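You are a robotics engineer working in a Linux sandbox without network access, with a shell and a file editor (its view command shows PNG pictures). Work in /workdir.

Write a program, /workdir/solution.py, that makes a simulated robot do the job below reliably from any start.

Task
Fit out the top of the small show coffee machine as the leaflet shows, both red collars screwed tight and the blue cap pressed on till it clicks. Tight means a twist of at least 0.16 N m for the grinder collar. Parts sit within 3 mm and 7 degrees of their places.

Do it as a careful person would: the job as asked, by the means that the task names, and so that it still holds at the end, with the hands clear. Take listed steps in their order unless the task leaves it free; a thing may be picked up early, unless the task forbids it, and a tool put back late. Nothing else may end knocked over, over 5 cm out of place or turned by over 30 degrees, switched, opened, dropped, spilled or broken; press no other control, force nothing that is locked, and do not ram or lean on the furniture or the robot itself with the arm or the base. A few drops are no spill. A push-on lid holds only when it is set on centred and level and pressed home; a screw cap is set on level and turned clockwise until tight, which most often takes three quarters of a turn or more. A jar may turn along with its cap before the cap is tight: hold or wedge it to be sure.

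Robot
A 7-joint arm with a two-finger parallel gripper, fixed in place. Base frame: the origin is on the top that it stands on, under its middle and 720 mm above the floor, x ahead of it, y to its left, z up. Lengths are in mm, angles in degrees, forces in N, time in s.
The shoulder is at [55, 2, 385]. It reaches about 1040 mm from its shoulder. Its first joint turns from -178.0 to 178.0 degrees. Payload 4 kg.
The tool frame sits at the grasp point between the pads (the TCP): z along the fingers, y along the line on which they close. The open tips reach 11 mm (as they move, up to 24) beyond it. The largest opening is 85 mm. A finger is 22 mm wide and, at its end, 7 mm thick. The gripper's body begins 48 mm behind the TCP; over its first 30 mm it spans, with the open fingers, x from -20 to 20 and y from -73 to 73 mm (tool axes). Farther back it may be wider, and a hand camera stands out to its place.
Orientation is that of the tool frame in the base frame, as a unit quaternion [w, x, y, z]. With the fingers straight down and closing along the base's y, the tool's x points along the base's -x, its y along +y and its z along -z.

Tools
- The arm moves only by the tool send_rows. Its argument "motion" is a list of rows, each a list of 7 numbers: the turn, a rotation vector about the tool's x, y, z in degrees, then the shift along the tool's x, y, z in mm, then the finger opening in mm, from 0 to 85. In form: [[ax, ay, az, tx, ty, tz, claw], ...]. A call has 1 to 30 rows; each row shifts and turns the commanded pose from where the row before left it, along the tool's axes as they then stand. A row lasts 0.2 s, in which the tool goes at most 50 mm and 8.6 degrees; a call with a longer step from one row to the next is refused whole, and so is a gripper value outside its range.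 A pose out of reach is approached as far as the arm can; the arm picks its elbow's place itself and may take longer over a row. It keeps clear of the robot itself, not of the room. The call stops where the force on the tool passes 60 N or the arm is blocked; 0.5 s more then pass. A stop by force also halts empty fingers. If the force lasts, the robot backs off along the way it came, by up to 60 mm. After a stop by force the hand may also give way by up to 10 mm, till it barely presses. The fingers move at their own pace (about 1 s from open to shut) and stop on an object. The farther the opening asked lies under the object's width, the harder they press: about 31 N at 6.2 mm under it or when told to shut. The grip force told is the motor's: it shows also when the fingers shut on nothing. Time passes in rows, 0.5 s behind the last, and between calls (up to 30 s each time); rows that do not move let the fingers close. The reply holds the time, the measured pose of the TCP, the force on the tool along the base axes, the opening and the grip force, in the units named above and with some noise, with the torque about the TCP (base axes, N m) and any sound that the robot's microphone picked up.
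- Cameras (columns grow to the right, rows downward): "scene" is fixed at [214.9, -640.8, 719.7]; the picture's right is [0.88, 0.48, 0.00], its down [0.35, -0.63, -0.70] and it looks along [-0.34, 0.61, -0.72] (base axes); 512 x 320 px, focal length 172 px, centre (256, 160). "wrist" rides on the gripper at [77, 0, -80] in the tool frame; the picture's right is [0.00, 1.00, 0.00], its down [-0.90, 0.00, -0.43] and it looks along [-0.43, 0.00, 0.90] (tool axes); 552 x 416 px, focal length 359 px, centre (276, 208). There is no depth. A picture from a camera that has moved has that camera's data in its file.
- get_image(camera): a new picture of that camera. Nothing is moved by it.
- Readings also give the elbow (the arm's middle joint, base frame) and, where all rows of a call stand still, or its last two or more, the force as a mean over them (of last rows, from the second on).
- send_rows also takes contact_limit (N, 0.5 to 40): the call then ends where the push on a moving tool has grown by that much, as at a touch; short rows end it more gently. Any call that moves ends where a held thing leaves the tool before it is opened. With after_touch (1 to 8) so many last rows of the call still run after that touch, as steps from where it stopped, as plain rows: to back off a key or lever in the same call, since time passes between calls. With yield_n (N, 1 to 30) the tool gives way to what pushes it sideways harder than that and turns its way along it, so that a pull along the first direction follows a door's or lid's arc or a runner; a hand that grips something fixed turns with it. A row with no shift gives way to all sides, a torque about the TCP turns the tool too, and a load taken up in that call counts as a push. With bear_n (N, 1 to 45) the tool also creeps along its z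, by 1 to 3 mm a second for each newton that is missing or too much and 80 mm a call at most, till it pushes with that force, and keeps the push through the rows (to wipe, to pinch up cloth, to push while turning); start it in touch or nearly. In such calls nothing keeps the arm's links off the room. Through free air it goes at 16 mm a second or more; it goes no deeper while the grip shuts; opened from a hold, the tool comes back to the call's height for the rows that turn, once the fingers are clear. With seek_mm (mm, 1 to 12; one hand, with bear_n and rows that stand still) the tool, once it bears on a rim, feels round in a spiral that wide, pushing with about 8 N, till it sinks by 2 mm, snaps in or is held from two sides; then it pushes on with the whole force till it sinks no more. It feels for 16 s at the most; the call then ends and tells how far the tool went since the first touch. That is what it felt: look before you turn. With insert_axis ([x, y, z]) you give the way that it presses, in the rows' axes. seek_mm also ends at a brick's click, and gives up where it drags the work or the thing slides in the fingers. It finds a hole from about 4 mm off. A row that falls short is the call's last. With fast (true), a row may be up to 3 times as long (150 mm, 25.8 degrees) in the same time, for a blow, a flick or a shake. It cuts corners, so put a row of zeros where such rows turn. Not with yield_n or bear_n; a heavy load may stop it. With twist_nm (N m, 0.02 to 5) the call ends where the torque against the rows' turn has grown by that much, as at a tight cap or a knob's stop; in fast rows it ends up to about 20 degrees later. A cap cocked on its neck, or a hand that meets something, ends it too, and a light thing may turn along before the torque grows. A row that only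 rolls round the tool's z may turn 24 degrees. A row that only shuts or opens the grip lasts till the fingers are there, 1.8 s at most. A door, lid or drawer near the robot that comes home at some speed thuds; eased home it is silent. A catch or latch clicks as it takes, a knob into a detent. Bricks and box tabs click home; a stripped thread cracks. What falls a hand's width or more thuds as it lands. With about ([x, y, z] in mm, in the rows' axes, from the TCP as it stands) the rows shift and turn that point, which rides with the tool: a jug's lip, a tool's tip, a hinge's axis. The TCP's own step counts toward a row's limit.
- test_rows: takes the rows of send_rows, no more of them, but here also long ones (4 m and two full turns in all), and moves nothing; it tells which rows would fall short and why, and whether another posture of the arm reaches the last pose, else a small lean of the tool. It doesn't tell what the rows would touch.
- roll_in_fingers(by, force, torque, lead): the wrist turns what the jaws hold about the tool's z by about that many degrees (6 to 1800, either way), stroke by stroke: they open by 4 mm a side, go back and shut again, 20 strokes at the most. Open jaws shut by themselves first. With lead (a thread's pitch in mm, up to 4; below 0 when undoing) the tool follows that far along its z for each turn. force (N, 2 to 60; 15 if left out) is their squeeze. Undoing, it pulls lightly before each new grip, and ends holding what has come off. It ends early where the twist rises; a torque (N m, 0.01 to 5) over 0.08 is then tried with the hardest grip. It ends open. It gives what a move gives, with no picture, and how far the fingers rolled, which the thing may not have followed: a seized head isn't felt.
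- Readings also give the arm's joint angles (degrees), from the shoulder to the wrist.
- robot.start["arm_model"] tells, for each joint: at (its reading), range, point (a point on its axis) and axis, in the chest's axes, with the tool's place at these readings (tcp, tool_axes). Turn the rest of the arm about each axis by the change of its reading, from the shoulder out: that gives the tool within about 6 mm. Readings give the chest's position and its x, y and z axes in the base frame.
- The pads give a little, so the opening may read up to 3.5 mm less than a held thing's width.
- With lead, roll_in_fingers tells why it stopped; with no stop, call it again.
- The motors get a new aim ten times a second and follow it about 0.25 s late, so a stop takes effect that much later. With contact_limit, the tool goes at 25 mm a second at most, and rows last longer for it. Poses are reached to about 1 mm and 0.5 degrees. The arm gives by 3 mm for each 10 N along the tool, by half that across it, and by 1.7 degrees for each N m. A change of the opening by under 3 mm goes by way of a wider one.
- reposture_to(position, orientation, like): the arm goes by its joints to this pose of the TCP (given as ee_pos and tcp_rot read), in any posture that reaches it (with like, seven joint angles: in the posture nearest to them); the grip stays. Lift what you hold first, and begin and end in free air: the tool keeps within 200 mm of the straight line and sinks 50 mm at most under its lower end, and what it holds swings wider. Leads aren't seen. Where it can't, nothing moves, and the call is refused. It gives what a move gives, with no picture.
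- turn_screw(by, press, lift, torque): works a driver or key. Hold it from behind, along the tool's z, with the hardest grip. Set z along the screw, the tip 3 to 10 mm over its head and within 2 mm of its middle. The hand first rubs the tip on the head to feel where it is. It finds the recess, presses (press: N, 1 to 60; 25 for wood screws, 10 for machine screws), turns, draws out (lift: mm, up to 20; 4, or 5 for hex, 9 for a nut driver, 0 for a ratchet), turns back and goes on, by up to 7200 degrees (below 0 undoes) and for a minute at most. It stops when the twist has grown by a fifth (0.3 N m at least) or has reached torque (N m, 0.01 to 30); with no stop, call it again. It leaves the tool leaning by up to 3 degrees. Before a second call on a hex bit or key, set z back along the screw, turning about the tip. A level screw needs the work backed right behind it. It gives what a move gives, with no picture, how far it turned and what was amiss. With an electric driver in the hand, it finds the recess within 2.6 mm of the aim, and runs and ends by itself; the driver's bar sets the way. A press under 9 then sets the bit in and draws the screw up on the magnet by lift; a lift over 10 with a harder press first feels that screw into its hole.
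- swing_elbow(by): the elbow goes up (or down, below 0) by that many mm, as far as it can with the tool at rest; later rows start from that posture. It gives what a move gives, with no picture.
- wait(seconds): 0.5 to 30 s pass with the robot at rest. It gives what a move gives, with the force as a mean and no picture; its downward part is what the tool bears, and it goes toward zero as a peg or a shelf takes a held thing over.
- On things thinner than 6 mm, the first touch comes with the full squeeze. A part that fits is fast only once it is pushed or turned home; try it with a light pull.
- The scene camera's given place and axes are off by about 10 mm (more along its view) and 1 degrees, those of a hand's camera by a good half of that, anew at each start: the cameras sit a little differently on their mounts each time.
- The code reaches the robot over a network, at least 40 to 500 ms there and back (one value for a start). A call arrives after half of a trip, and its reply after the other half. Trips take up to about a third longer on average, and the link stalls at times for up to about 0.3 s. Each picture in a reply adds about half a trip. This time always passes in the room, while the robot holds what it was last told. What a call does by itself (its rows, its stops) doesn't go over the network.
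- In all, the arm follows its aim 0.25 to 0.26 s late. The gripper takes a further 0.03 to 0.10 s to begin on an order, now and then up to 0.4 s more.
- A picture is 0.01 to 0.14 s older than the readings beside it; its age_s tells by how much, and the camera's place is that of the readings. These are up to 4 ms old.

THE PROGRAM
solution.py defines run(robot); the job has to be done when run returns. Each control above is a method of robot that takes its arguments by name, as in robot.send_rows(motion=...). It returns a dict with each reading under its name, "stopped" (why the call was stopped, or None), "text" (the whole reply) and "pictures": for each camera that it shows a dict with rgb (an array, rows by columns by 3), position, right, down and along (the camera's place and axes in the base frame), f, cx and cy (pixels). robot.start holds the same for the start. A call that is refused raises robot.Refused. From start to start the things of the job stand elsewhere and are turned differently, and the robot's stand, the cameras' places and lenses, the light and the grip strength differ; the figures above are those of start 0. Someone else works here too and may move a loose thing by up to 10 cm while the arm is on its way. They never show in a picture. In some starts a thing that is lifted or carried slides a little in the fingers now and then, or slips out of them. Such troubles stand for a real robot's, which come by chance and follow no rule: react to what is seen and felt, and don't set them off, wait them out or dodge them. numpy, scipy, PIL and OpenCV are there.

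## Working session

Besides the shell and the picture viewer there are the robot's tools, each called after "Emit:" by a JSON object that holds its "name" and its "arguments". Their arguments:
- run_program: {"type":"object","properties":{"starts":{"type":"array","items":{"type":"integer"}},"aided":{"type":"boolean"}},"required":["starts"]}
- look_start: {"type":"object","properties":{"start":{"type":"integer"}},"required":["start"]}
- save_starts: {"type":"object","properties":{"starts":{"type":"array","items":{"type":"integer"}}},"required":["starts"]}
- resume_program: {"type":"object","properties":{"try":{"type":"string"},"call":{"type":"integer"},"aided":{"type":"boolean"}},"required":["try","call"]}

Start 0 reads:
time_s: 0.0
ee_pos: [376.4, -2.9, 504.6]
tcp_rot: [0.0, -0.001, 1.0, 0.0]
ft_force: [-0.3, 0.5, 0.1]
wrist_torque: [-0.02, -0.03, -0.02]
width: 85.3
grip_force: 0.0
joint angles: [-114.1, -27.7, -71.4, 86.8, -26.7, 101.4, -140.8]
elbow: [131.6, 188.9, 753.5]
chest position: [0.1, -0.3, 384.9]
chest axes: [[1.0, 0.0004, 0.0], [-0.0004, 1.0, 0.0], [0.0, 0.0, 1.0]]
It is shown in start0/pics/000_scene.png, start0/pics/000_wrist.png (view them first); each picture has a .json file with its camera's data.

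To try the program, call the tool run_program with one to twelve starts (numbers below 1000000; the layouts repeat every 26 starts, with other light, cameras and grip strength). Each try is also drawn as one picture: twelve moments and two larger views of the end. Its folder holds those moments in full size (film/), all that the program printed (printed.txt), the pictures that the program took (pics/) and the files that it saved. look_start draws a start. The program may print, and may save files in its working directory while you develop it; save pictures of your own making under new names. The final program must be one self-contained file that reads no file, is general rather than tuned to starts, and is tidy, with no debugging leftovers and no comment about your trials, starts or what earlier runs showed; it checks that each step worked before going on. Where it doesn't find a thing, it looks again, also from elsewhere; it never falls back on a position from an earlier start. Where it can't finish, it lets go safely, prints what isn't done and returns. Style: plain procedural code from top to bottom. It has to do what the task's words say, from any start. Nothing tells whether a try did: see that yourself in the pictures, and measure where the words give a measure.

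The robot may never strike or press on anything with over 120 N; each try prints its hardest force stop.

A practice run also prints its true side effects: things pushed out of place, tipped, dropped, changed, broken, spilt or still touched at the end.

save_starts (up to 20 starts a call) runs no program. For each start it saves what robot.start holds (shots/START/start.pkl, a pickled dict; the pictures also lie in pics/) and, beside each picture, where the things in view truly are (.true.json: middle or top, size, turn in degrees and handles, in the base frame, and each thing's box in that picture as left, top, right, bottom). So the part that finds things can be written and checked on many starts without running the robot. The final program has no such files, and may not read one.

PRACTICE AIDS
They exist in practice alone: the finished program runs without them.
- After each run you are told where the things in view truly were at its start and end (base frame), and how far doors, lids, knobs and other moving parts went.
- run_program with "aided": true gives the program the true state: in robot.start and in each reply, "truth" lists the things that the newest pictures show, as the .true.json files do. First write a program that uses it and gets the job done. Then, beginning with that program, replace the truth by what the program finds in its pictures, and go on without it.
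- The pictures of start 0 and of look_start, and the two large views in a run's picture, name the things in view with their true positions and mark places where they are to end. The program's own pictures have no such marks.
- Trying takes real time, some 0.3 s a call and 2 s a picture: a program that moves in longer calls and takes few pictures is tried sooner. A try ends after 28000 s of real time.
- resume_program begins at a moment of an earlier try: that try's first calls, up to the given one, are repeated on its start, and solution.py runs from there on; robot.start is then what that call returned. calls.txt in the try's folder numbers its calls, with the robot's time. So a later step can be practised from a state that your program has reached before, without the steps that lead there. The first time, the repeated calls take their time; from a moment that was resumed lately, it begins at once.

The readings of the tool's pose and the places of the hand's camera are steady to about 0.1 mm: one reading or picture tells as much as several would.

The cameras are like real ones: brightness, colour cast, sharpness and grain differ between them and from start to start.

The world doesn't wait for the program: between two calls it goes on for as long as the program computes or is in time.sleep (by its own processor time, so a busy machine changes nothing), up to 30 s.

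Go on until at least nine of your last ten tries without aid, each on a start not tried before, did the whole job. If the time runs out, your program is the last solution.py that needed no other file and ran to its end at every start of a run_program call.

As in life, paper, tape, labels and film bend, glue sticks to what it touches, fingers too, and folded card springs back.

```bash
cd /workdir; ls -laR . | head -50; cat start0/pics/*.json; nproc; python3 -c "import cv2, numpy, scipy; print(cv2.__version__, numpy.__version__, scipy.__version__)"
```

```text
.:
total 16
drwxr-xr-x  4 agent agent 4096 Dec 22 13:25 .
drwxr-xr-x 22 root  root  4096 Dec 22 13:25 ..
drwxr-xr-x  2 agent agent 4096 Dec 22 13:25 pics
drwxr-xr-x  3 agent agent 4096 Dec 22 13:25 start0

./pics:
total 8
drwxr-xr-x 2 agent agent 4096 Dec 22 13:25 .
drwxr-xr-x 4 agent agent 4096 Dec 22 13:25 ..

./start0:
total 12
drwxr-xr-x 3 agent agent 4096 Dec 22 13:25 .
drwxr-xr-x 4 agent agent 4096 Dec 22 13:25 ..
drwxr-xr-x 2 agent agent 4096 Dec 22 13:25 pics

./start0/pics:
total 480
drwxr-xr-x 2 agent agent   4096 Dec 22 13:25 .
drwxr-xr-x 3 agent agent   4096 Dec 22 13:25 ..
-rw-r--r-- 1 agent agent    194 Jan  1  1970 000_scene.json
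-rw-r--r-- 1 agent agent 209135 Jan  1  1970 000_scene.png
-rw-r--r-- 1 agent agent    190 Jan  1  1970 000_wrist.json
-rw-r--r-- 1 agent agent 260201 Jan  1  1970 000_wrist.png
{"position": [214.9, -640.8, 719.7], "right": [0.8757, 0.4828, 0.0], "down": [0.3463, -0.6281, -0.6968], "along": [-0.3364, 0.6102, -0.7173], "f": 171.6, "cx": 256.0, "cy": 160.0, "age_s": 0.05}{"position": [299.6, -2.7, 584.1], "right": [-0.0011, 1.0, 0.0006], "down": [0.9024, 0.0007, 0.4308], "along": [0.4308, 0.0011, -0.9024], "f": 358.7, "cx": 276.0, "cy": 208.0, "age_s": 0.03}2
4.12.0 2.3.5 1.16.1
```

View /workdir/start0/pics/000_scene.png

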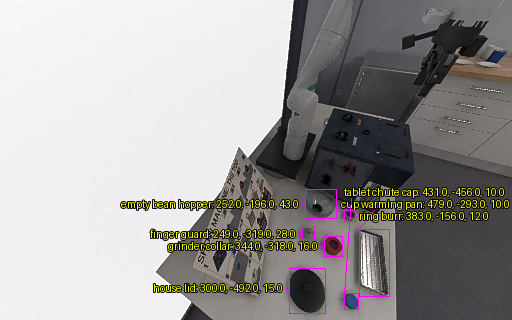

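View /workdir/start0/pics/000_wrist.png

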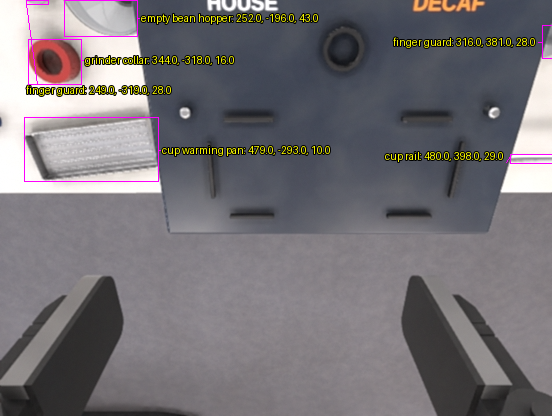

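Emit:
{"name": "save_starts", "arguments": {"starts": [0,1,2,3,4,5,6,7,8,9,10,11,12,13,14,15,16,17,18,19]}}

```text
shots/0: start.pkl, pics/000_scene.true.json, pics/000_wrist.true.json
shots/1: start.pkl, pics/000_scene.true.json, pics/000_wrist.true.json
shots/2: start.pkl, pics/000_scene.true.json, pics/000_wrist.true.json
shots/3: start.pkl, pics/000_scene.true.json, pics/000_wrist.true.json
shots/4: start.pkl, pics/000_scene.true.json, pics/000_wrist.true.json
shots/5: start.pkl, pics/000_scene.true.json, pics/000_wrist.true.json
shots/6: start.pkl, pics/000_scene.true.json, pics/000_wrist.true.json
shots/7: start.pkl, pics/000_scene.true.json, pics/000_wrist.true.json
shots/8: start.pkl, pics/000_scene.true.json, pics/000_wrist.true.json
shots/9: start.pkl, pics/000_scene.true.json, pics/000_wrist.true.json
shots/10: start.pkl, pics/000_scene.true.json, pics/000_wrist.true.json
shots/11: start.pkl, pics/000_scene.true.json, pics/000_wrist.true.json
shots/12: start.pkl, pics/000_scene.true.json, pics/000_wrist.true.json
shots/13: start.pkl, pics/000_scene.true.json, pics/000_wrist.true.json
shots/14: start.pkl, pics/000_scene.true.json, pics/000_wrist.true.json
shots/15: start.pkl, pics/000_scene.true.json, pics/000_wrist.true.json
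shots/16: start.pkl, pics/000_scene.true.json, pics/000_wrist.true.json
shots/17: start.pkl, pics/000_scene.true.json, pics/000_wrist.true.json
shots/18: start.pkl, pics/000_scene.true.json, pics/000_wrist.true.json
shots/19: start.pkl, pics/000_scene.true.json, pics/000_wrist.true.json
```

Emit:
{"name": "look_start", "arguments": {"start": 1}}

```text
time_s: 0.0
ee_pos: [384.6, 251.9, 504.4]
tcp_rot: [0.0, -0.001, 1.0, 0.0]
ft_force: [0.1, -0.6, -0.5]
wrist_torque: [-0.03, 0.01, -0.03]
width: 85.5
grip_force: 0.0
joint angles: [37.0, 13.3, -0.7, 73.1, 0.1, 93.6, 142.3]
elbow: [140.3, 52.6, 794.5]
chest position: [0.0, 0.0, 384.9]
chest axes: [[1.0, 0.0004, 0.0], [-0.0004, 1.0, 0.0], [0.0, 0.0, 1.0]]
pictures: runs/002_start1/pics/000_scene.png, runs/002_start1/pics/000_wrist.png
```

```bash
cd /workdir; ls -R shots/0; cat shots/0/pics/000_scene.true.json; echo; cat shots/0/pics/000_wrist.true.json; python3 -c "
import pickle
d=pickle.load(open('shots/0/start.pkl','rb'))
for k,v in d.items():
    if k!='pictures': print(k,v)
for k,v in d['pictures'].items(): print(k,{a:(b if a!='rgb' else b.shape) for a,b in v.items()})
"
```

```text
shots/0:
pics
start.pkl

shots/0/pics:
000_scene.json
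000_scene.png
000_scene.true.json
000_wrist.json
000_wrist.png
000_wrist.true.json
{"time_s": 0.0, "things": [{"name": "cup warming pan", "centre": [479.0, -293.0, 10.0], "size": [200.0, 80.0, 20.0], "yaw": 97.0, "tilt": 0, "foot_top_z": [0.0, 20.0], "box": [359, 229, 389, 296]}, {"name": "cup rail", "centre": [480.0, 398.0, 29.0], "size": [262.0, 26.0, 58.0], "yaw": 89.0, "tilt": 0, "foot_top_z": [0.0, 58.0]}, {"name": "ring burr", "centre": [383.0, -156.0, 12.0], "size": [40.0, 39.0, 24.0], "yaw": 101.0, "tilt": 0, "foot_top_z": [0.0, 24.0], "box": [344, 210, 355, 221]}, {"name": "empty bean hopper", "centre": [252.0, -196.0, 43.0], "size": [116.0, 113.0, 86.0], "yaw": 77.0, "tilt": 0, "foot_top_z": [0.0, 86.0], "box": [305, 189, 336, 218]}, {"name": "finger guard", "centre": [249.0, -319.0, 28.0], "size": [46.0, 46.0, 56.0], "yaw": -158.0, "tilt": 0, "foot_top_z": [0.0, 56.0], "box": [302, 227, 314, 239]}, {"name": "house lid", "centre": [300.0, -492.0, 15.0], "size": [117.0, 117.0, 30.0], "yaw": -81.0, "tilt": 0, "foot_top_z": [0.0, 30.0], "box": [289, 268, 325, 313]}, {"name": "finger guard", "centre": [316.0, 381.0, 28.0], "size": [46.0, 46.0, 56.0], "yaw": 139.0, "tilt": 0, "foot_top_z": [0.0, 56.0]}, {"name": "tablet chute cap", "centre": [431.0, -456.0, 10.0], "size": [38.0, 38.0, 19.0], "yaw": 115.0, "tilt": 0, "foot_top_z": [0.0, 19.0], "box": [344, 293, 358, 309]}, {"name": "grinder collar", "centre": [344.0, -318.0, 16.0], "size": [58.0, 58.0, 32.0], "yaw": 100.0, "tilt": 0, "foot_top_z": [0.0, 32.0], "box": [324, 236, 342, 256]}]}
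{"time_s": 0.0, "things": [{"name": "cup warming pan", "centre": [479.0, -293.0, 10.0], "size": [200.0, 80.0, 20.0], "yaw": 97.0, "tilt": 0, "foot_top_z": [0.0, 20.0], "box": [24, 117, 158, 181]}, {"name": "cup rail", "centre": [480.0, 398.0, 29.0], "size": [262.0, 26.0, 58.0], "yaw": 89.0, "tilt": 0, "foot_top_z": [0.0, 58.0], "box": [510, 154, 552, 163]}, {"name": "ring burr", "centre": [383.0, -156.0, 12.0], "size": [40.0, 39.0, 24.0], "yaw": 101.0, "tilt": 0, "foot_top_z": [0.0, 24.0]}, {"name": "empty bean hopper", "centre": [252.0, -196.0, 43.0], "size": [116.0, 113.0, 86.0], "yaw": 77.0, "tilt": 0, "foot_top_z": [0.0, 86.0], "box": [64, 0, 137, 36]}, {"name": "finger guard", "centre": [249.0, -319.0, 28.0], "size": [46.0, 46.0, 56.0], "yaw": -158.0, "tilt": 0, "foot_top_z": [0.0, 56.0], "box": [26, 0, 48, 4]}, {"name": "house lid", "centre": [300.0, -492.0, 15.0], "size": [117.0, 117.0, 30.0], "yaw": -81.0, "tilt": 0, "foot_top_z": [0.0, 30.0]}, {"name": "finger guard", "centre": [316.0, 381.0, 28.0], "size": [46.0, 46.0, 56.0], "yaw": 139.0, "tilt": 0, "foot_top_z": [0.0, 56.0], "box": [542, 25, 552, 58]}, {"name": "tablet chute cap", "centre": [431.0, -456.0, 10.0], "size": [38.0, 38.0, 19.0], "yaw": 115.0, "tilt": 0, "foot_top_z": [0.0, 19.0]}, {"name": "grinder collar", "centre": [344.0, -318.0, 16.0], "size": [58.0, 58.0, 32.0], "yaw": 100.0, "tilt": 0, "foot_top_z": [0.0, 32.0], "box": [28, 39, 81, 84]}]}stopped None
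text time_s: 0.0
ee_pos: [376.4, -2.9, 504.6]
tcp_rot: [0.0, -0.001, 1.0, 0.0]
ft_force: [-0.3, 0.5, 0.1]
wrist_torque: [-0.02, -0.03, -0.02]
width: 85.3
grip_force: 0.0
joint angles: [-114.1, -27.7, -71.4, 86.8, -26.7, 101.4, -140.8]
elbow: [131.6, 188.9, 753.5]
chest position: [0.1, -0.3, 384.9]
chest axes: [[1.0, 0.0004, 0.0], [-0.0004, 1.0, 0.0], [0.0, 0.0, 1.0]]
time_s 0.0
ee_pos [376.4, -2.9, 504.6]
tcp_rot [0.0, -0.001, 1.0, 0.0]
ft_force [-0.3, 0.5, 0.1]
wrist_torque [-0.02, -0.03, -0.02]
width 85.3
grip_force 0.0
joint angles [-114.1, -27.7, -71.4, 86.8, -26.7, 101.4, -140.8]
elbow [131.6, 188.9, 753.5]
chest position [0.1, -0.3, 384.9]
chest axes [[1.0, 0.0004, 0.0], [-0.0004, 1.0, 0.0], [0.0, 0.0, 1.0]]
arm_model {'at': [-114.08, -27.69, -71.43, 86.75, -26.72, 101.39, -140.79], 'range': [[-175.0, 175.0], [-126.0, 126.0], [-175.0, 175.0], [2.0, 145.0], [-175.0, 175.0], [-117.0, 117.0], [-175.0, 175.0]], 'point': [[60.0, 0.0, -128.3], [55.1, 2.2, 0.0], [89.2, 94.0, 186.3], [133.1, 187.3, 369.8], [295.5, 62.3, 408.2], [376.1, -3.1, 429.2], [376.3, -3.0, 261.7]], 'axis': [[0.0, 0.0, 1.0], [0.913, -0.408, 0.0], [-0.1896, -0.4242, -0.8855], [0.6332, 0.6365, -0.4404], [-0.76, 0.6191, -0.1978], [0.6316, 0.7753, 0.0003], [-0.0004, 0.0, 1.0]], 'slides': [False, False, False, False, False, False, False], 'tcp': [376.3, -3.0, 119.7], 'tool_axes': [[-1.0, -0.0007, -0.0004], [-0.0007, 1.0, 0.0], [0.0004, 0.0, -1.0]]}
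scene {'position': array([ 214.9, -640.8,  719.7]), 'right': array([0.8757, 0.4828, 0.    ]), 'down': array([ 0.3463, -0.6281, -0.6968]), 'along': array([-0.3364,  0.6102, -0.7173]), 'f': 171.6, 'cx': 256.0, 'cy': 160.0, 'age_s': 0.05, 'rgb': (320, 512, 3)}
wrist {'position': array([299.6,  -2.7, 584.1]), 'right': array([-1.1e-03,  1.0e+00,  6.0e-04]), 'down': array([9.024e-01, 7.000e-04, 4.308e-01]), 'along': array([ 0.4308,  0.0011, -0.9024]), 'f': 358.7, 'cx': 276.0, 'cy': 208.0, 'age_s': 0.03, 'rgb': (416, 552, 3)}
```

View /workdir/runs/002_start1/pics/000_scene.png

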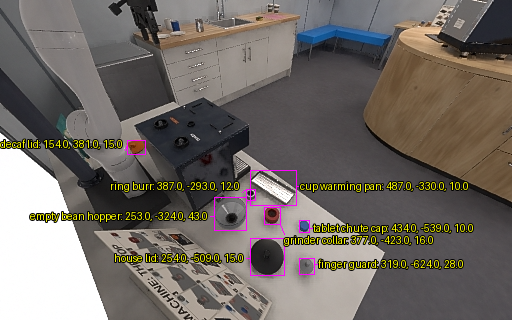

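View /workdir/runs/002_start1/pics/000_wrist.png

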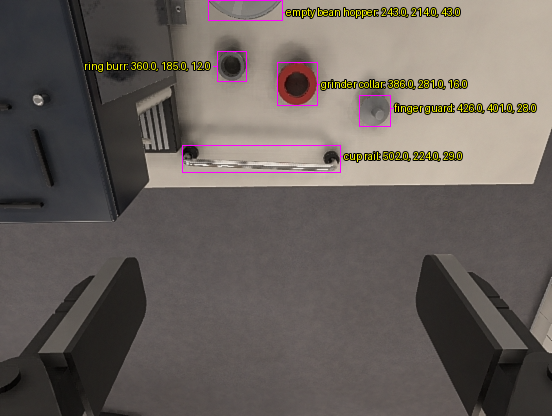

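Emit:
{"name": "save_starts", "arguments": {"starts": [20,21,22,23,24,25,26,27,28,29,30,31,52,53,54,78]}}

```text
shots/20: start.pkl, pics/000_scene.true.json, pics/000_wrist.true.json
shots/21: start.pkl, pics/000_scene.true.json, pics/000_wrist.true.json
shots/22: start.pkl, pics/000_scene.true.json, pics/000_wrist.true.json
shots/23: start.pkl, pics/000_scene.true.json, pics/000_wrist.true.json
shots/24: start.pkl, pics/000_scene.true.json, pics/000_wrist.true.json
shots/25: start.pkl, pics/000_scene.true.json, pics/000_wrist.true.json
shots/26: start.pkl, pics/000_scene.true.json, pics/000_wrist.true.json
shots/27: start.pkl, pics/000_scene.true.json, pics/000_wrist.true.json
shots/28: start.pkl, pics/000_scene.true.json, pics/000_wrist.true.json
shots/29: start.pkl, pics/000_scene.true.json, pics/000_wrist.true.json
shots/30: start.pkl, pics/000_scene.true.json, pics/000_wrist.true.json
shots/31: start.pkl, pics/000_scene.true.json, pics/000_wrist.true.json
shots/52: start.pkl, pics/000_scene.true.json, pics/000_wrist.true.json
shots/53: start.pkl, pics/000_scene.true.json, pics/000_wrist.true.json
shots/54: start.pkl, pics/000_scene.true.json, pics/000_wrist.true.json
shots/78: start.pkl, pics/000_scene.true.json, pics/000_wrist.true.json
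```

```bash
cd /workdir; cat > lst.py <<'E'
import json,pickle,sys,glob
import numpy as np
ss=sorted(int(p.split('/')[1]) for p in glob.glob('shots/*'))
for s in ss:
    d=pickle.load(open(f'shots/{s}/start.pkl','rb'))
    t=json.load(open(f'shots/{s}/pics/000_scene.true.json'))['things']
    print(s,d['ee_pos'],d['joint angles'],d['pictures']['scene']['position'],d['pictures']['scene']['f'],d['pictures']['wrist']['f'],d['chest position'],d['arm_model']['point'][0])
    if s<8 or s in(26,27,52):
      for x in t: print('    ',x['name'],x['centre'],x['size'],x['yaw'],x['tilt'],{k:v for k,v in x.items() if k not in('name','centre','size','yaw','tilt','box','foot_top_z')})
E
python3 lst.py
python3 - <<'E'
from PIL import Image
import glob
for cam,(w,h) in (('scene',(512,320)),('wrist',(552,416))):
  for k in range(2):
    im=Image.new('RGB',(w*4,h*4))
    for i in range(16):
        im.paste(Image.open(f'shots/{i+16*k}/pics/000_{cam}.png'),((i%4)*w,(i//4)*h))
    im.save(f'pics/all_{cam}{k}.png')
E
```

```text
0 [376.4, -2.9, 504.6] [-114.1, -27.7, -71.4, 86.8, -26.7, 101.4, -140.8] [ 214.9 -640.8  719.7] 171.6 358.7 [0.1, -0.3, 384.9] [60.0, 0.0, -128.3]
     cup warming pan [479.0, -293.0, 10.0] [200.0, 80.0, 20.0] 97.0 0 {}
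     cup rail [480.0, 398.0, 29.0] [262.0, 26.0, 58.0] 89.0 0 {}
     ring burr [383.0, -156.0, 12.0] [40.0, 39.0, 24.0] 101.0 0 {}
     empty bean hopper [252.0, -196.0, 43.0] [116.0, 113.0, 86.0] 77.0 0 {}
     finger guard [249.0, -319.0, 28.0] [46.0, 46.0, 56.0] -158.0 0 {}
     house lid [300.0, -492.0, 15.0] [117.0, 117.0, 30.0] -81.0 0 {}
     finger guard [316.0, 381.0, 28.0] [46.0, 46.0, 56.0] 139.0 0 {}
     tablet chute cap [431.0, -456.0, 10.0] [38.0, 38.0, 19.0] 115.0 0 {}
     grinder collar [344.0, -318.0, 16.0] [58.0, 58.0, 32.0] 100.0 0 {}
1 [384.6, 251.9, 504.4] [37.0, 13.3, -0.7, 73.1, 0.1, 93.6, 142.3] [  57.6 -642.5  719.9] 190.2 358.7 [0.0, 0.0, 384.9] [60.0, 0.0, -128.3]
     cup warming pan [487.0, -330.0, 10.0] [200.0, 80.0, 20.0] 96.0 0 {}
     cup rail [502.0, 224.0, 29.0] [262.0, 26.0, 58.0] 87.0 0 {}
     ring burr [387.0, -293.0, 12.0] [40.0, 39.0, 24.0] 67.0 0 {}
     empty bean hopper [253.0, -324.0, 43.0] [116.0, 113.0, 86.0] -171.0 0 {}
     finger guard [319.0, -624.0, 28.0] [46.0, 46.0, 56.0] 158.0 0 {}
     house lid [254.0, -509.0, 15.0] [117.0, 117.0, 30.0] 175.0 0 {}
     ring burr [360.0, 185.0, 12.0] [40.0, 39.0, 24.0] -85.0 0 {}
     empty bean hopper [243.0, 214.0, 43.0] [116.0, 113.0, 86.0] -78.0 0 {}
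     finger guard [426.0, 401.0, 28.0] [46.0, 46.0, 56.0] 3.0 0 {}
     decaf lid [154.0, 381.0, 15.0] [117.0, 117.0, 30.0] -132.0 0 {}
     tablet chute cap [434.0, -539.0, 10.0] [38.0, 38.0, 19.0] -73.0 0 {}
     grinder collar [377.0, -423.0, 16.0] [58.0, 58.0, 32.0] 73.0 0 {}
     grinder collar [386.0, 281.0, 16.0] [58.0, 58.0, 32.0] 18.0 0 {}
2 [367.2, -81.8, 555.5] [-2.0, 0.9, 13.6, 78.2, -0.2, 100.9, -164.5] [ 51.8 499.4 715.6] 171.6 358.7 [-0.1, 0.0, 384.8] [60.0, 0.0, -128.3]
     cup warming pan [465.0, -253.0, 10.0] [200.0, 80.0, 20.0] 88.0 0 {}
     cup rail [497.0, 382.0, 29.0] [262.0, 26.0, 58.0] 92.0 0 {}
     ring burr [362.0, -156.0, 12.0] [40.0, 39.0, 24.0] 153.0 0 {}
     empty bean hopper [246.0, -298.0, 43.0] [116.0, 113.0, 86.0] 0.0 0 {}
     finger guard [275.0, -439.0, 28.0] [46.0, 46.0, 56.0] 177.0 0 {}
     house lid [361.0, -550.0, 15.0] [117.0, 117.0, 30.0] 14.0 0 {}
     ring burr [390.0, 406.0, 12.0] [40.0, 39.0, 24.0] 4.0 0 {}
     empty bean hopper [193.0, 287.0, 43.0] [116.0, 113.0, 86.0] -127.0 0 {}
     finger guard [391.0, 263.0, 28.0] [46.0, 46.0, 56.0] 167.0 0 {}
     decaf lid [158.0, 582.0, 15.0] [117.0, 117.0, 30.0] -115.0 0 {}
     tablet chute cap [473.0, -441.0, 10.0] [38.0, 38.0, 19.0] 23.0 0 {}
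     grinder collar [361.0, -304.0, 16.0] [58.0, 58.0, 32.0] 86.0 0 {}
     grinder collar [324.0, 559.0, 16.0] [58.0, 58.0, 32.0] 17.0 0 {}
3 [332.3, -176.3, 534.9] [-24.0, 1.5, 9.6, 81.4, -0.2, 97.1, -146.5] [ 217.8 -495.3  716.3] 171.6 358.7 [0.1, 0.1, 384.7] [60.0, 0.0, -128.3]
     cup warming pan [479.0, -277.0, 10.0] [200.0, 80.0, 20.0] 87.0 0 {}
     cup rail [439.0, 516.0, 29.0] [262.0, 26.0, 58.0] 118.0 0 {}
     ring burr [145.0, -130.0, 12.0] [40.0, 39.0, 24.0] 175.0 0 {}
     empty bean hopper [259.0, -328.0, 43.0] [116.0, 113.0, 86.0] -3.0 0 {}
     finger guard [385.0, -241.0, 28.0] [46.0, 46.0, 56.0] -18.0 0 {}
     house lid [271.0, -585.0, 15.0] [117.0, 117.0, 30.0] -101.0 0 {}
     decaf lid [151.0, 517.0, 15.0] [117.0, 117.0, 30.0] -95.0 0 {}
     tablet chute cap [303.0, -433.0, 10.0] [38.0, 38.0, 19.0] -128.0 0 {}
     grinder collar [443.0, -485.0, 16.0] [58.0, 58.0, 32.0] -16.0 0 {}
4 [395.7, 234.3, 504.6] [23.7, 13.9, -15.1, 72.9, 3.6, 93.6, 141.9] [ 222.8 -638.6  561.1] 171.6 358.7 [-0.1, -0.1, 384.9] [60.0, 0.0, -128.3]
     cup warming pan [492.0, -200.0, 10.0] [200.0, 80.0, 20.0] 92.0 0 {}
     cup rail [485.0, 391.0, 29.0] [262.0, 26.0, 58.0] 103.0 0 {}
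     ring burr [387.0, -86.0, 12.0] [40.0, 39.0, 24.0] 158.0 0 {}
     empty bean hopper [272.0, -154.0, 43.0] [116.0, 113.0, 86.0] 79.0 0 {}
     finger guard [238.0, -292.0, 28.0] [46.0, 46.0, 56.0] -161.0 0 {}
     house lid [318.0, -428.0, 15.0] [117.0, 117.0, 30.0] 89.0 0 {}
     ring burr [341.0, 312.0, 12.0] [40.0, 39.0, 24.0] 151.0 0 {}
     finger guard [417.0, 634.0, 28.0] [46.0, 46.0, 56.0] 155.0 0 {}
     tablet chute cap [455.0, -428.0, 10.0] [38.0, 38.0, 19.0] -31.0 0 {}
     grinder collar [378.0, -306.0, 16.0] [58.0, 58.0, 32.0] -165.0 0 {}
     grinder collar [324.0, 520.0, 16.0] [58.0, 58.0, 32.0] 82.0 0 {}
5 [307.2, -217.2, 532.3] [-37.3, 2.2, 4.5, 81.2, -0.2, 96.7, -138.2] [ 401.4 -493.   717.8] 171.6 358.7 [-0.1, -0.0, 384.9] [60.0, 0.0, -128.3]
     cup warming pan [475.0, -391.0, 10.0] [200.0, 80.0, 20.0] 90.0 0 {}
     ring burr [381.0, -223.0, 12.0] [40.0, 39.0, 24.0] -13.0 0 {}
     empty bean hopper [257.0, -271.0, 43.0] [116.0, 113.0, 86.0] 39.0 0 {}
     finger guard [416.0, -531.0, 28.0] [46.0, 46.0, 56.0] -3.0 0 {}
     house lid [281.0, -519.0, 15.0] [117.0, 117.0, 30.0] 95.0 0 {}
     finger guard [529.0, 80.0, 28.0] [46.0, 46.0, 56.0] -10.0 0 {}
     decaf lid [317.0, 502.0, 15.0] [117.0, 117.0, 30.0] -110.0 0 {}
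     tablet chute cap [378.0, -287.0, 10.0] [38.0, 38.0, 19.0] 78.0 0 {}
     grinder collar [377.0, -401.0, 16.0] [58.0, 58.0, 32.0] 82.0 0 {}
6 [190.9, 324.2, 533.2] [72.1, 5.0, 4.9, 77.9, -0.4, 97.1, 112.7] [392.6 497.3 717.7] 171.6 358.7 [-0.0, -0.0, 384.5] [60.0, 0.0, -128.3]
     cup rail [479.0, 281.0, 29.0] [262.0, 26.0, 58.0] -70.0 0 {}
     ring burr [517.0, 105.0, 12.0] [40.0, 39.0, 24.0] -81.0 0 {}
     finger guard [387.0, -525.0, 28.0] [46.0, 46.0, 56.0] 129.0 0 {}
     house lid [264.0, -458.0, 15.0] [117.0, 117.0, 30.0] 14.0 0 {}
     ring burr [390.0, 462.0, 12.0] [40.0, 39.0, 24.0] 34.0 0 {}
     empty bean hopper [117.0, 321.0, 43.0] [116.0, 113.0, 86.0] -78.0 0 {}
     finger guard [243.0, 433.0, 28.0] [46.0, 46.0, 56.0] 40.0 0 {}
     decaf lid [136.0, 557.0, 15.0] [117.0, 117.0, 30.0] 164.0 0 {}
     grinder collar [344.0, 615.0, 16.0] [58.0, 58.0, 32.0] 136.0 0 {}
7 [358.6, 115.5, 571.9] [127.9, -19.7, 77.2, 75.7, 20.2, 107.7, 135.0] [396.5 494.9 717.3] 171.6 358.7 [-0.0, 0.1, 384.9] [60.0, 0.0, -128.3]
     cup warming pan [478.0, -202.0, 10.0] [200.0, 80.0, 20.0] -77.0 0 {}
     cup rail [469.0, 328.0, 29.0] [262.0, 26.0, 58.0] -99.0 0 {}
     empty bean hopper [273.0, -253.0, 43.0] [116.0, 113.0, 86.0] 78.0 0 {}
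     ring burr [380.0, 279.0, 12.0] [40.0, 39.0, 24.0] -8.0 0 {}
     empty bean hopper [150.0, 316.0, 43.0] [116.0, 113.0, 86.0] 80.0 0 {}
     finger guard [337.0, 485.0, 28.0] [46.0, 46.0, 56.0] -114.0 0 {}
     decaf lid [106.0, 560.0, 15.0] [117.0, 117.0, 30.0] -15.0 0 {}
     grinder collar [500.0, -449.0, 16.0] [58.0, 58.0, 32.0] 64.0 0 {}
     grinder collar [359.0, 391.0, 16.0] [58.0, 58.0, 32.0] 4.0 0 {}
8 [375.8, 20.3, 575.8] [116.1, -26.8, 69.6, 75.1, 27.2, 112.3, 142.4] [ 395.9 -498.1  716.1] 171.6 358.7 [0.1, 0.0, 384.6] [60.0, 0.0, -128.3]
9 [417.0, -74.1, 568.6] [26.1, 9.4, 48.8, 68.9, -7.3, 104.7, -159.5] [ 398.5 -495.   716.8] 171.6 358.7 [0.0, 0.0, 384.7] [60.0, 0.0, -128.3]
10 [373.8, -46.9, 547.4] [102.4, -28.5, 68.5, 81.2, 27.9, 107.9, 152.6] [395.2 500.  716.7] 171.6 358.7 [-0.1, -0.0, 384.9] [60.0, 0.0, -128.3]
11 [398.5, -137.2, 504.5] [12.6, 7.4, 41.3, 82.0, -4.9, 92.4, -151.7] [ 401.  -499.6  555.5] 171.6 358.7 [0.2, -0.0, 384.7] [60.0, 0.0, -128.3]
12 [384.0, 252.4, 504.5] [37.1, 13.3, -0.8, 73.1, 0.1, 93.6, 142.2] [ 53.7 495.6 716.6] 171.6 358.7 [-0.1, 0.1, 384.8] [60.0, 0.0, -128.3]
13 [446.0, -111.9, 504.6] [14.2, 13.4, 41.4, 75.8, -8.9, 94.0, -154.2] [ 57.4 493.7 718.9] 171.6 358.7 [-0.2, 0.1, 384.9] [60.0, 0.0, -128.3]
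14 [376.4, 8.5, 504.5] [106.3, -25.5, 71.6, 89.7, 24.3, 98.0, 147.1] [400.4 494.7 716.4] 171.6 358.7 [-0.1, -0.2, 384.8] [60.0, 0.0, -128.3]
15 [362.1, 103.7, 527.5] [120.6, -19.3, 76.0, 85.0, 19.0, 99.3, 137.8] [ 224.9 -493.9  717.6] 171.6 358.7 [-0.1, -0.0, 385.0] [60.0, 0.0, -128.3]
16 [376.2, 0.1, 547.8] [112.6, -30.4, 66.7, 81.1, 29.6, 109.3, 141.5] [ 229.9 -494.8  720.4] 171.6 358.7 [-0.0, -0.1, 384.7] [60.0, 0.0, -128.3]
17 [366.9, 84.0, 567.3] [121.2, -20.1, 76.0, 76.8, 20.4, 107.1, 140.1] [ 400.6 -493.5  716.9] 171.6 358.7 [-0.2, -0.2, 384.7] [60.0, 0.0, -128.3]
18 [355.2, -123.8, 557.1] [-9.3, 1.2, 14.3, 77.6, -0.3, 101.2, -156.5] [  58.  -643.6  559.5] 171.6 358.7 [-0.2, -0.0, 384.9] [60.0, 0.0, -128.3]
19 [358.9, -113.5, 504.5] [-17.4, 0.6, 3.8, 87.8, 0.0, 91.5, -158.8] [225.  496.3 716.8] 171.6 358.7 [-0.2, 0.0, 385.0] [60.0, 0.0, -128.3]
20 [445.9, 102.9, 504.7] [-24.5, 19.7, -58.8, 73.8, 16.9, 95.4, 148.9] [ 56.  498.2 716.8] 171.6 358.7 [-0.0, 0.2, 384.6] [60.0, 0.0, -128.3]
21 [372.4, 56.0, 504.2] [116.3, -26.9, 70.9, 89.6, 25.7, 98.8, 136.7] [399.4 492.3 717.6] 171.6 358.7 [-0.0, 0.0, 384.7] [60.0, 0.0, -128.3]
22 [414.4, 199.2, 504.2] [11.2, 14.4, -24.9, 73.2, 6.0, 93.7, 145.0] [ 56.2 493.  718.7] 180.4 358.7 [0.0, -0.1, 384.6] [60.0, 0.0, -128.3]
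23 [367.9, 275.6, 504.4] [40.4, 13.7, -1.7, 72.6, 0.5, 93.7, 137.9] [ 54.1 495.9 717.1] 171.6 358.7 [-0.0, 0.0, 384.9] [60.0, 0.0, -128.3]
24 [361.1, 106.6, 504.4] [116.5, -15.5, 78.2, 89.4, 15.2, 93.7, 142.3] [397.6 494.4 717.2] 171.6 358.7 [0.1, 0.1, 384.8] [60.0, 0.0, -128.3]
25 [369.1, -73.3, 504.6] [-126.9, -27.2, -72.2, 86.6, -26.4, 101.1, -128.7] [ 218.5 -640.7  718.7] 172.4 358.7 [0.0, -0.0, 384.8] [60.0, 0.0, -128.3]
26 [397.4, -156.7, 504.8] [7.2, 8.4, 39.3, 80.9, -5.4, 92.5, -148.5] [ 216.4 -640.5  559.5] 171.6 358.7 [-0.0, -0.2, 384.7] [60.0, 0.0, -128.3]
     cup warming pan [479.0, -293.0, 10.0] [200.0, 80.0, 20.0] 97.0 0 {}
     ring burr [383.0, -156.0, 12.0] [40.0, 39.0, 24.0] 101.0 0 {}
     empty bean hopper [252.0, -196.0, 43.0] [116.0, 113.0, 86.0] 77.0 0 {}
     finger guard [249.0, -319.0, 28.0] [46.0, 46.0, 56.0] -158.0 0 {}
     house lid [300.0, -492.0, 15.0] [117.0, 117.0, 30.0] -81.0 0 {}
     tablet chute cap [431.0, -456.0, 10.0] [38.0, 38.0, 19.0] 115.0 0 {}
     grinder collar [344.0, -318.0, 16.0] [58.0, 58.0, 32.0] 100.0 0 {}
27 [361.1, -105.4, 585.2] [1.6, 1.9, 22.5, 71.7, -0.8, 106.6, -159.3] [ 224.8 -495.4  716.9] 171.6 358.7 [0.1, 0.1, 384.6] [60.0, 0.0, -128.3]
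     cup warming pan [487.0, -330.0, 10.0] [200.0, 80.0, 20.0] 96.0 0 {}
     cup rail [502.0, 224.0, 29.0] [262.0, 26.0, 58.0] 87.0 0 {}
     ring burr [387.0, -293.0, 12.0] [40.0, 39.0, 24.0] 67.0 0 {}
     empty bean hopper [253.0, -324.0, 43.0] [116.0, 113.0, 86.0] -171.0 0 {}
     finger guard [319.0, -624.0, 28.0] [46.0, 46.0, 56.0] 158.0 0 {}
     house lid [254.0, -509.0, 15.0] [117.0, 117.0, 30.0] 175.0 0 {}
     empty bean hopper [243.0, 214.0, 43.0] [116.0, 113.0, 86.0] -78.0 0 {}
     finger guard [426.0, 401.0, 28.0] [46.0, 46.0, 56.0] 3.0 0 {}
     decaf lid [154.0, 381.0, 15.0] [117.0, 117.0, 30.0] -132.0 0 {}
     tablet chute cap [434.0, -539.0, 10.0] [38.0, 38.0, 19.0] -73.0 0 {}
     grinder collar [377.0, -423.0, 16.0] [58.0, 58.0, 32.0] 73.0 0 {}
     grinder collar [386.0, 281.0, 16.0] [58.0, 58.0, 32.0] 18.0 0 {}
28 [273.7, 258.3, 571.6] [56.3, 3.9, 6.8, 72.0, -0.5, 104.1, 130.5] [ 215.  -496.4  716.7] 171.6 358.7 [0.0, 0.1, 384.8] [60.0, 0.0, -128.3]
29 [436.5, -38.5, 504.4] [117.6, -33.7, 80.4, 80.4, 34.2, 103.2, 149.7] [ 394.3 -497.1  716.9] 171.6 358.7 [-0.1, 0.0, 384.8] [60.0, 0.0, -128.3]
30 [331.3, 178.2, 628.1] [31.5, 5.6, -1.9, 59.2, 0.2, 115.3, 146.7] [ 60.2 495.9 720.2] 171.6 358.7 [-0.1, 0.1, 384.7] [60.0, 0.0, -128.3]
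31 [305.1, 335.2, 545.6] [56.8, 14.7, 4.6, 63.7, -1.2, 101.7, 127.5] [  60.4 -645.1  721.3] 171.6 358.7 [0.0, -0.0, 385.0] [60.0, 0.0, -128.3]
52 [356.8, 119.7, 504.6] [-48.9, 14.3, -88.4, 86.1, 14.4, 93.3, 141.4] [ 221.  -493.4  717. ] 171.6 358.7 [-0.1, -0.0, 384.7] [60.0, 0.0, -128.3]
     cup warming pan [479.0, -293.0, 10.0] [200.0, 80.0, 20.0] 97.0 0 {}
     cup rail [480.0, 398.0, 29.0] [262.0, 26.0, 58.0] 89.0 0 {}
     ring burr [383.0, -156.0, 12.0] [40.0, 39.0, 24.0] 101.0 0 {}
     empty bean hopper [252.0, -196.0, 43.0] [116.0, 113.0, 86.0] 77.0 0 {}
     finger guard [249.0, -319.0, 28.0] [46.0, 46.0, 56.0] -158.0 0 {}
     house lid [300.0, -492.0, 15.0] [117.0, 117.0, 30.0] -81.0 0 {}
     ring burr [386.0, 270.0, 12.0] [40.0, 39.0, 24.0] -115.0 0 {}
     finger guard [316.0, 381.0, 28.0] [46.0, 46.0, 56.0] 139.0 0 {}
     decaf lid [322.0, 636.0, 15.0] [117.0, 117.0, 30.0] -93.0 0 {}
     tablet chute cap [431.0, -456.0, 10.0] [38.0, 38.0, 19.0] 115.0 0 {}
     grinder collar [344.0, -318.0, 16.0] [58.0, 58.0, 32.0] 100.0 0 {}
53 [401.9, 240.1, 504.7] [25.2, 15.0, -13.7, 71.3, 3.5, 94.0, 141.8] [ 402.3 -495.4  716.3] 171.6 358.7 [0.0, -0.2, 384.7] [60.0, 0.0, -128.3]
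54 [369.6, 72.3, 504.5] [118.3, -25.5, 71.9, 89.6, 24.5, 98.0, 135.5] [ 218.  -494.5  716.6] 171.6 358.7 [-0.1, 0.1, 384.8] [60.0, 0.0, -128.3]
78 [373.6, 48.2, 504.2] [117.8, -30.4, 68.5, 89.6, 28.7, 101.0, 133.6] [ 215.8 -491.7  718.7] 171.6 358.7 [0.1, 0.0, 384.9] [60.0, 0.0, -128.3]
```

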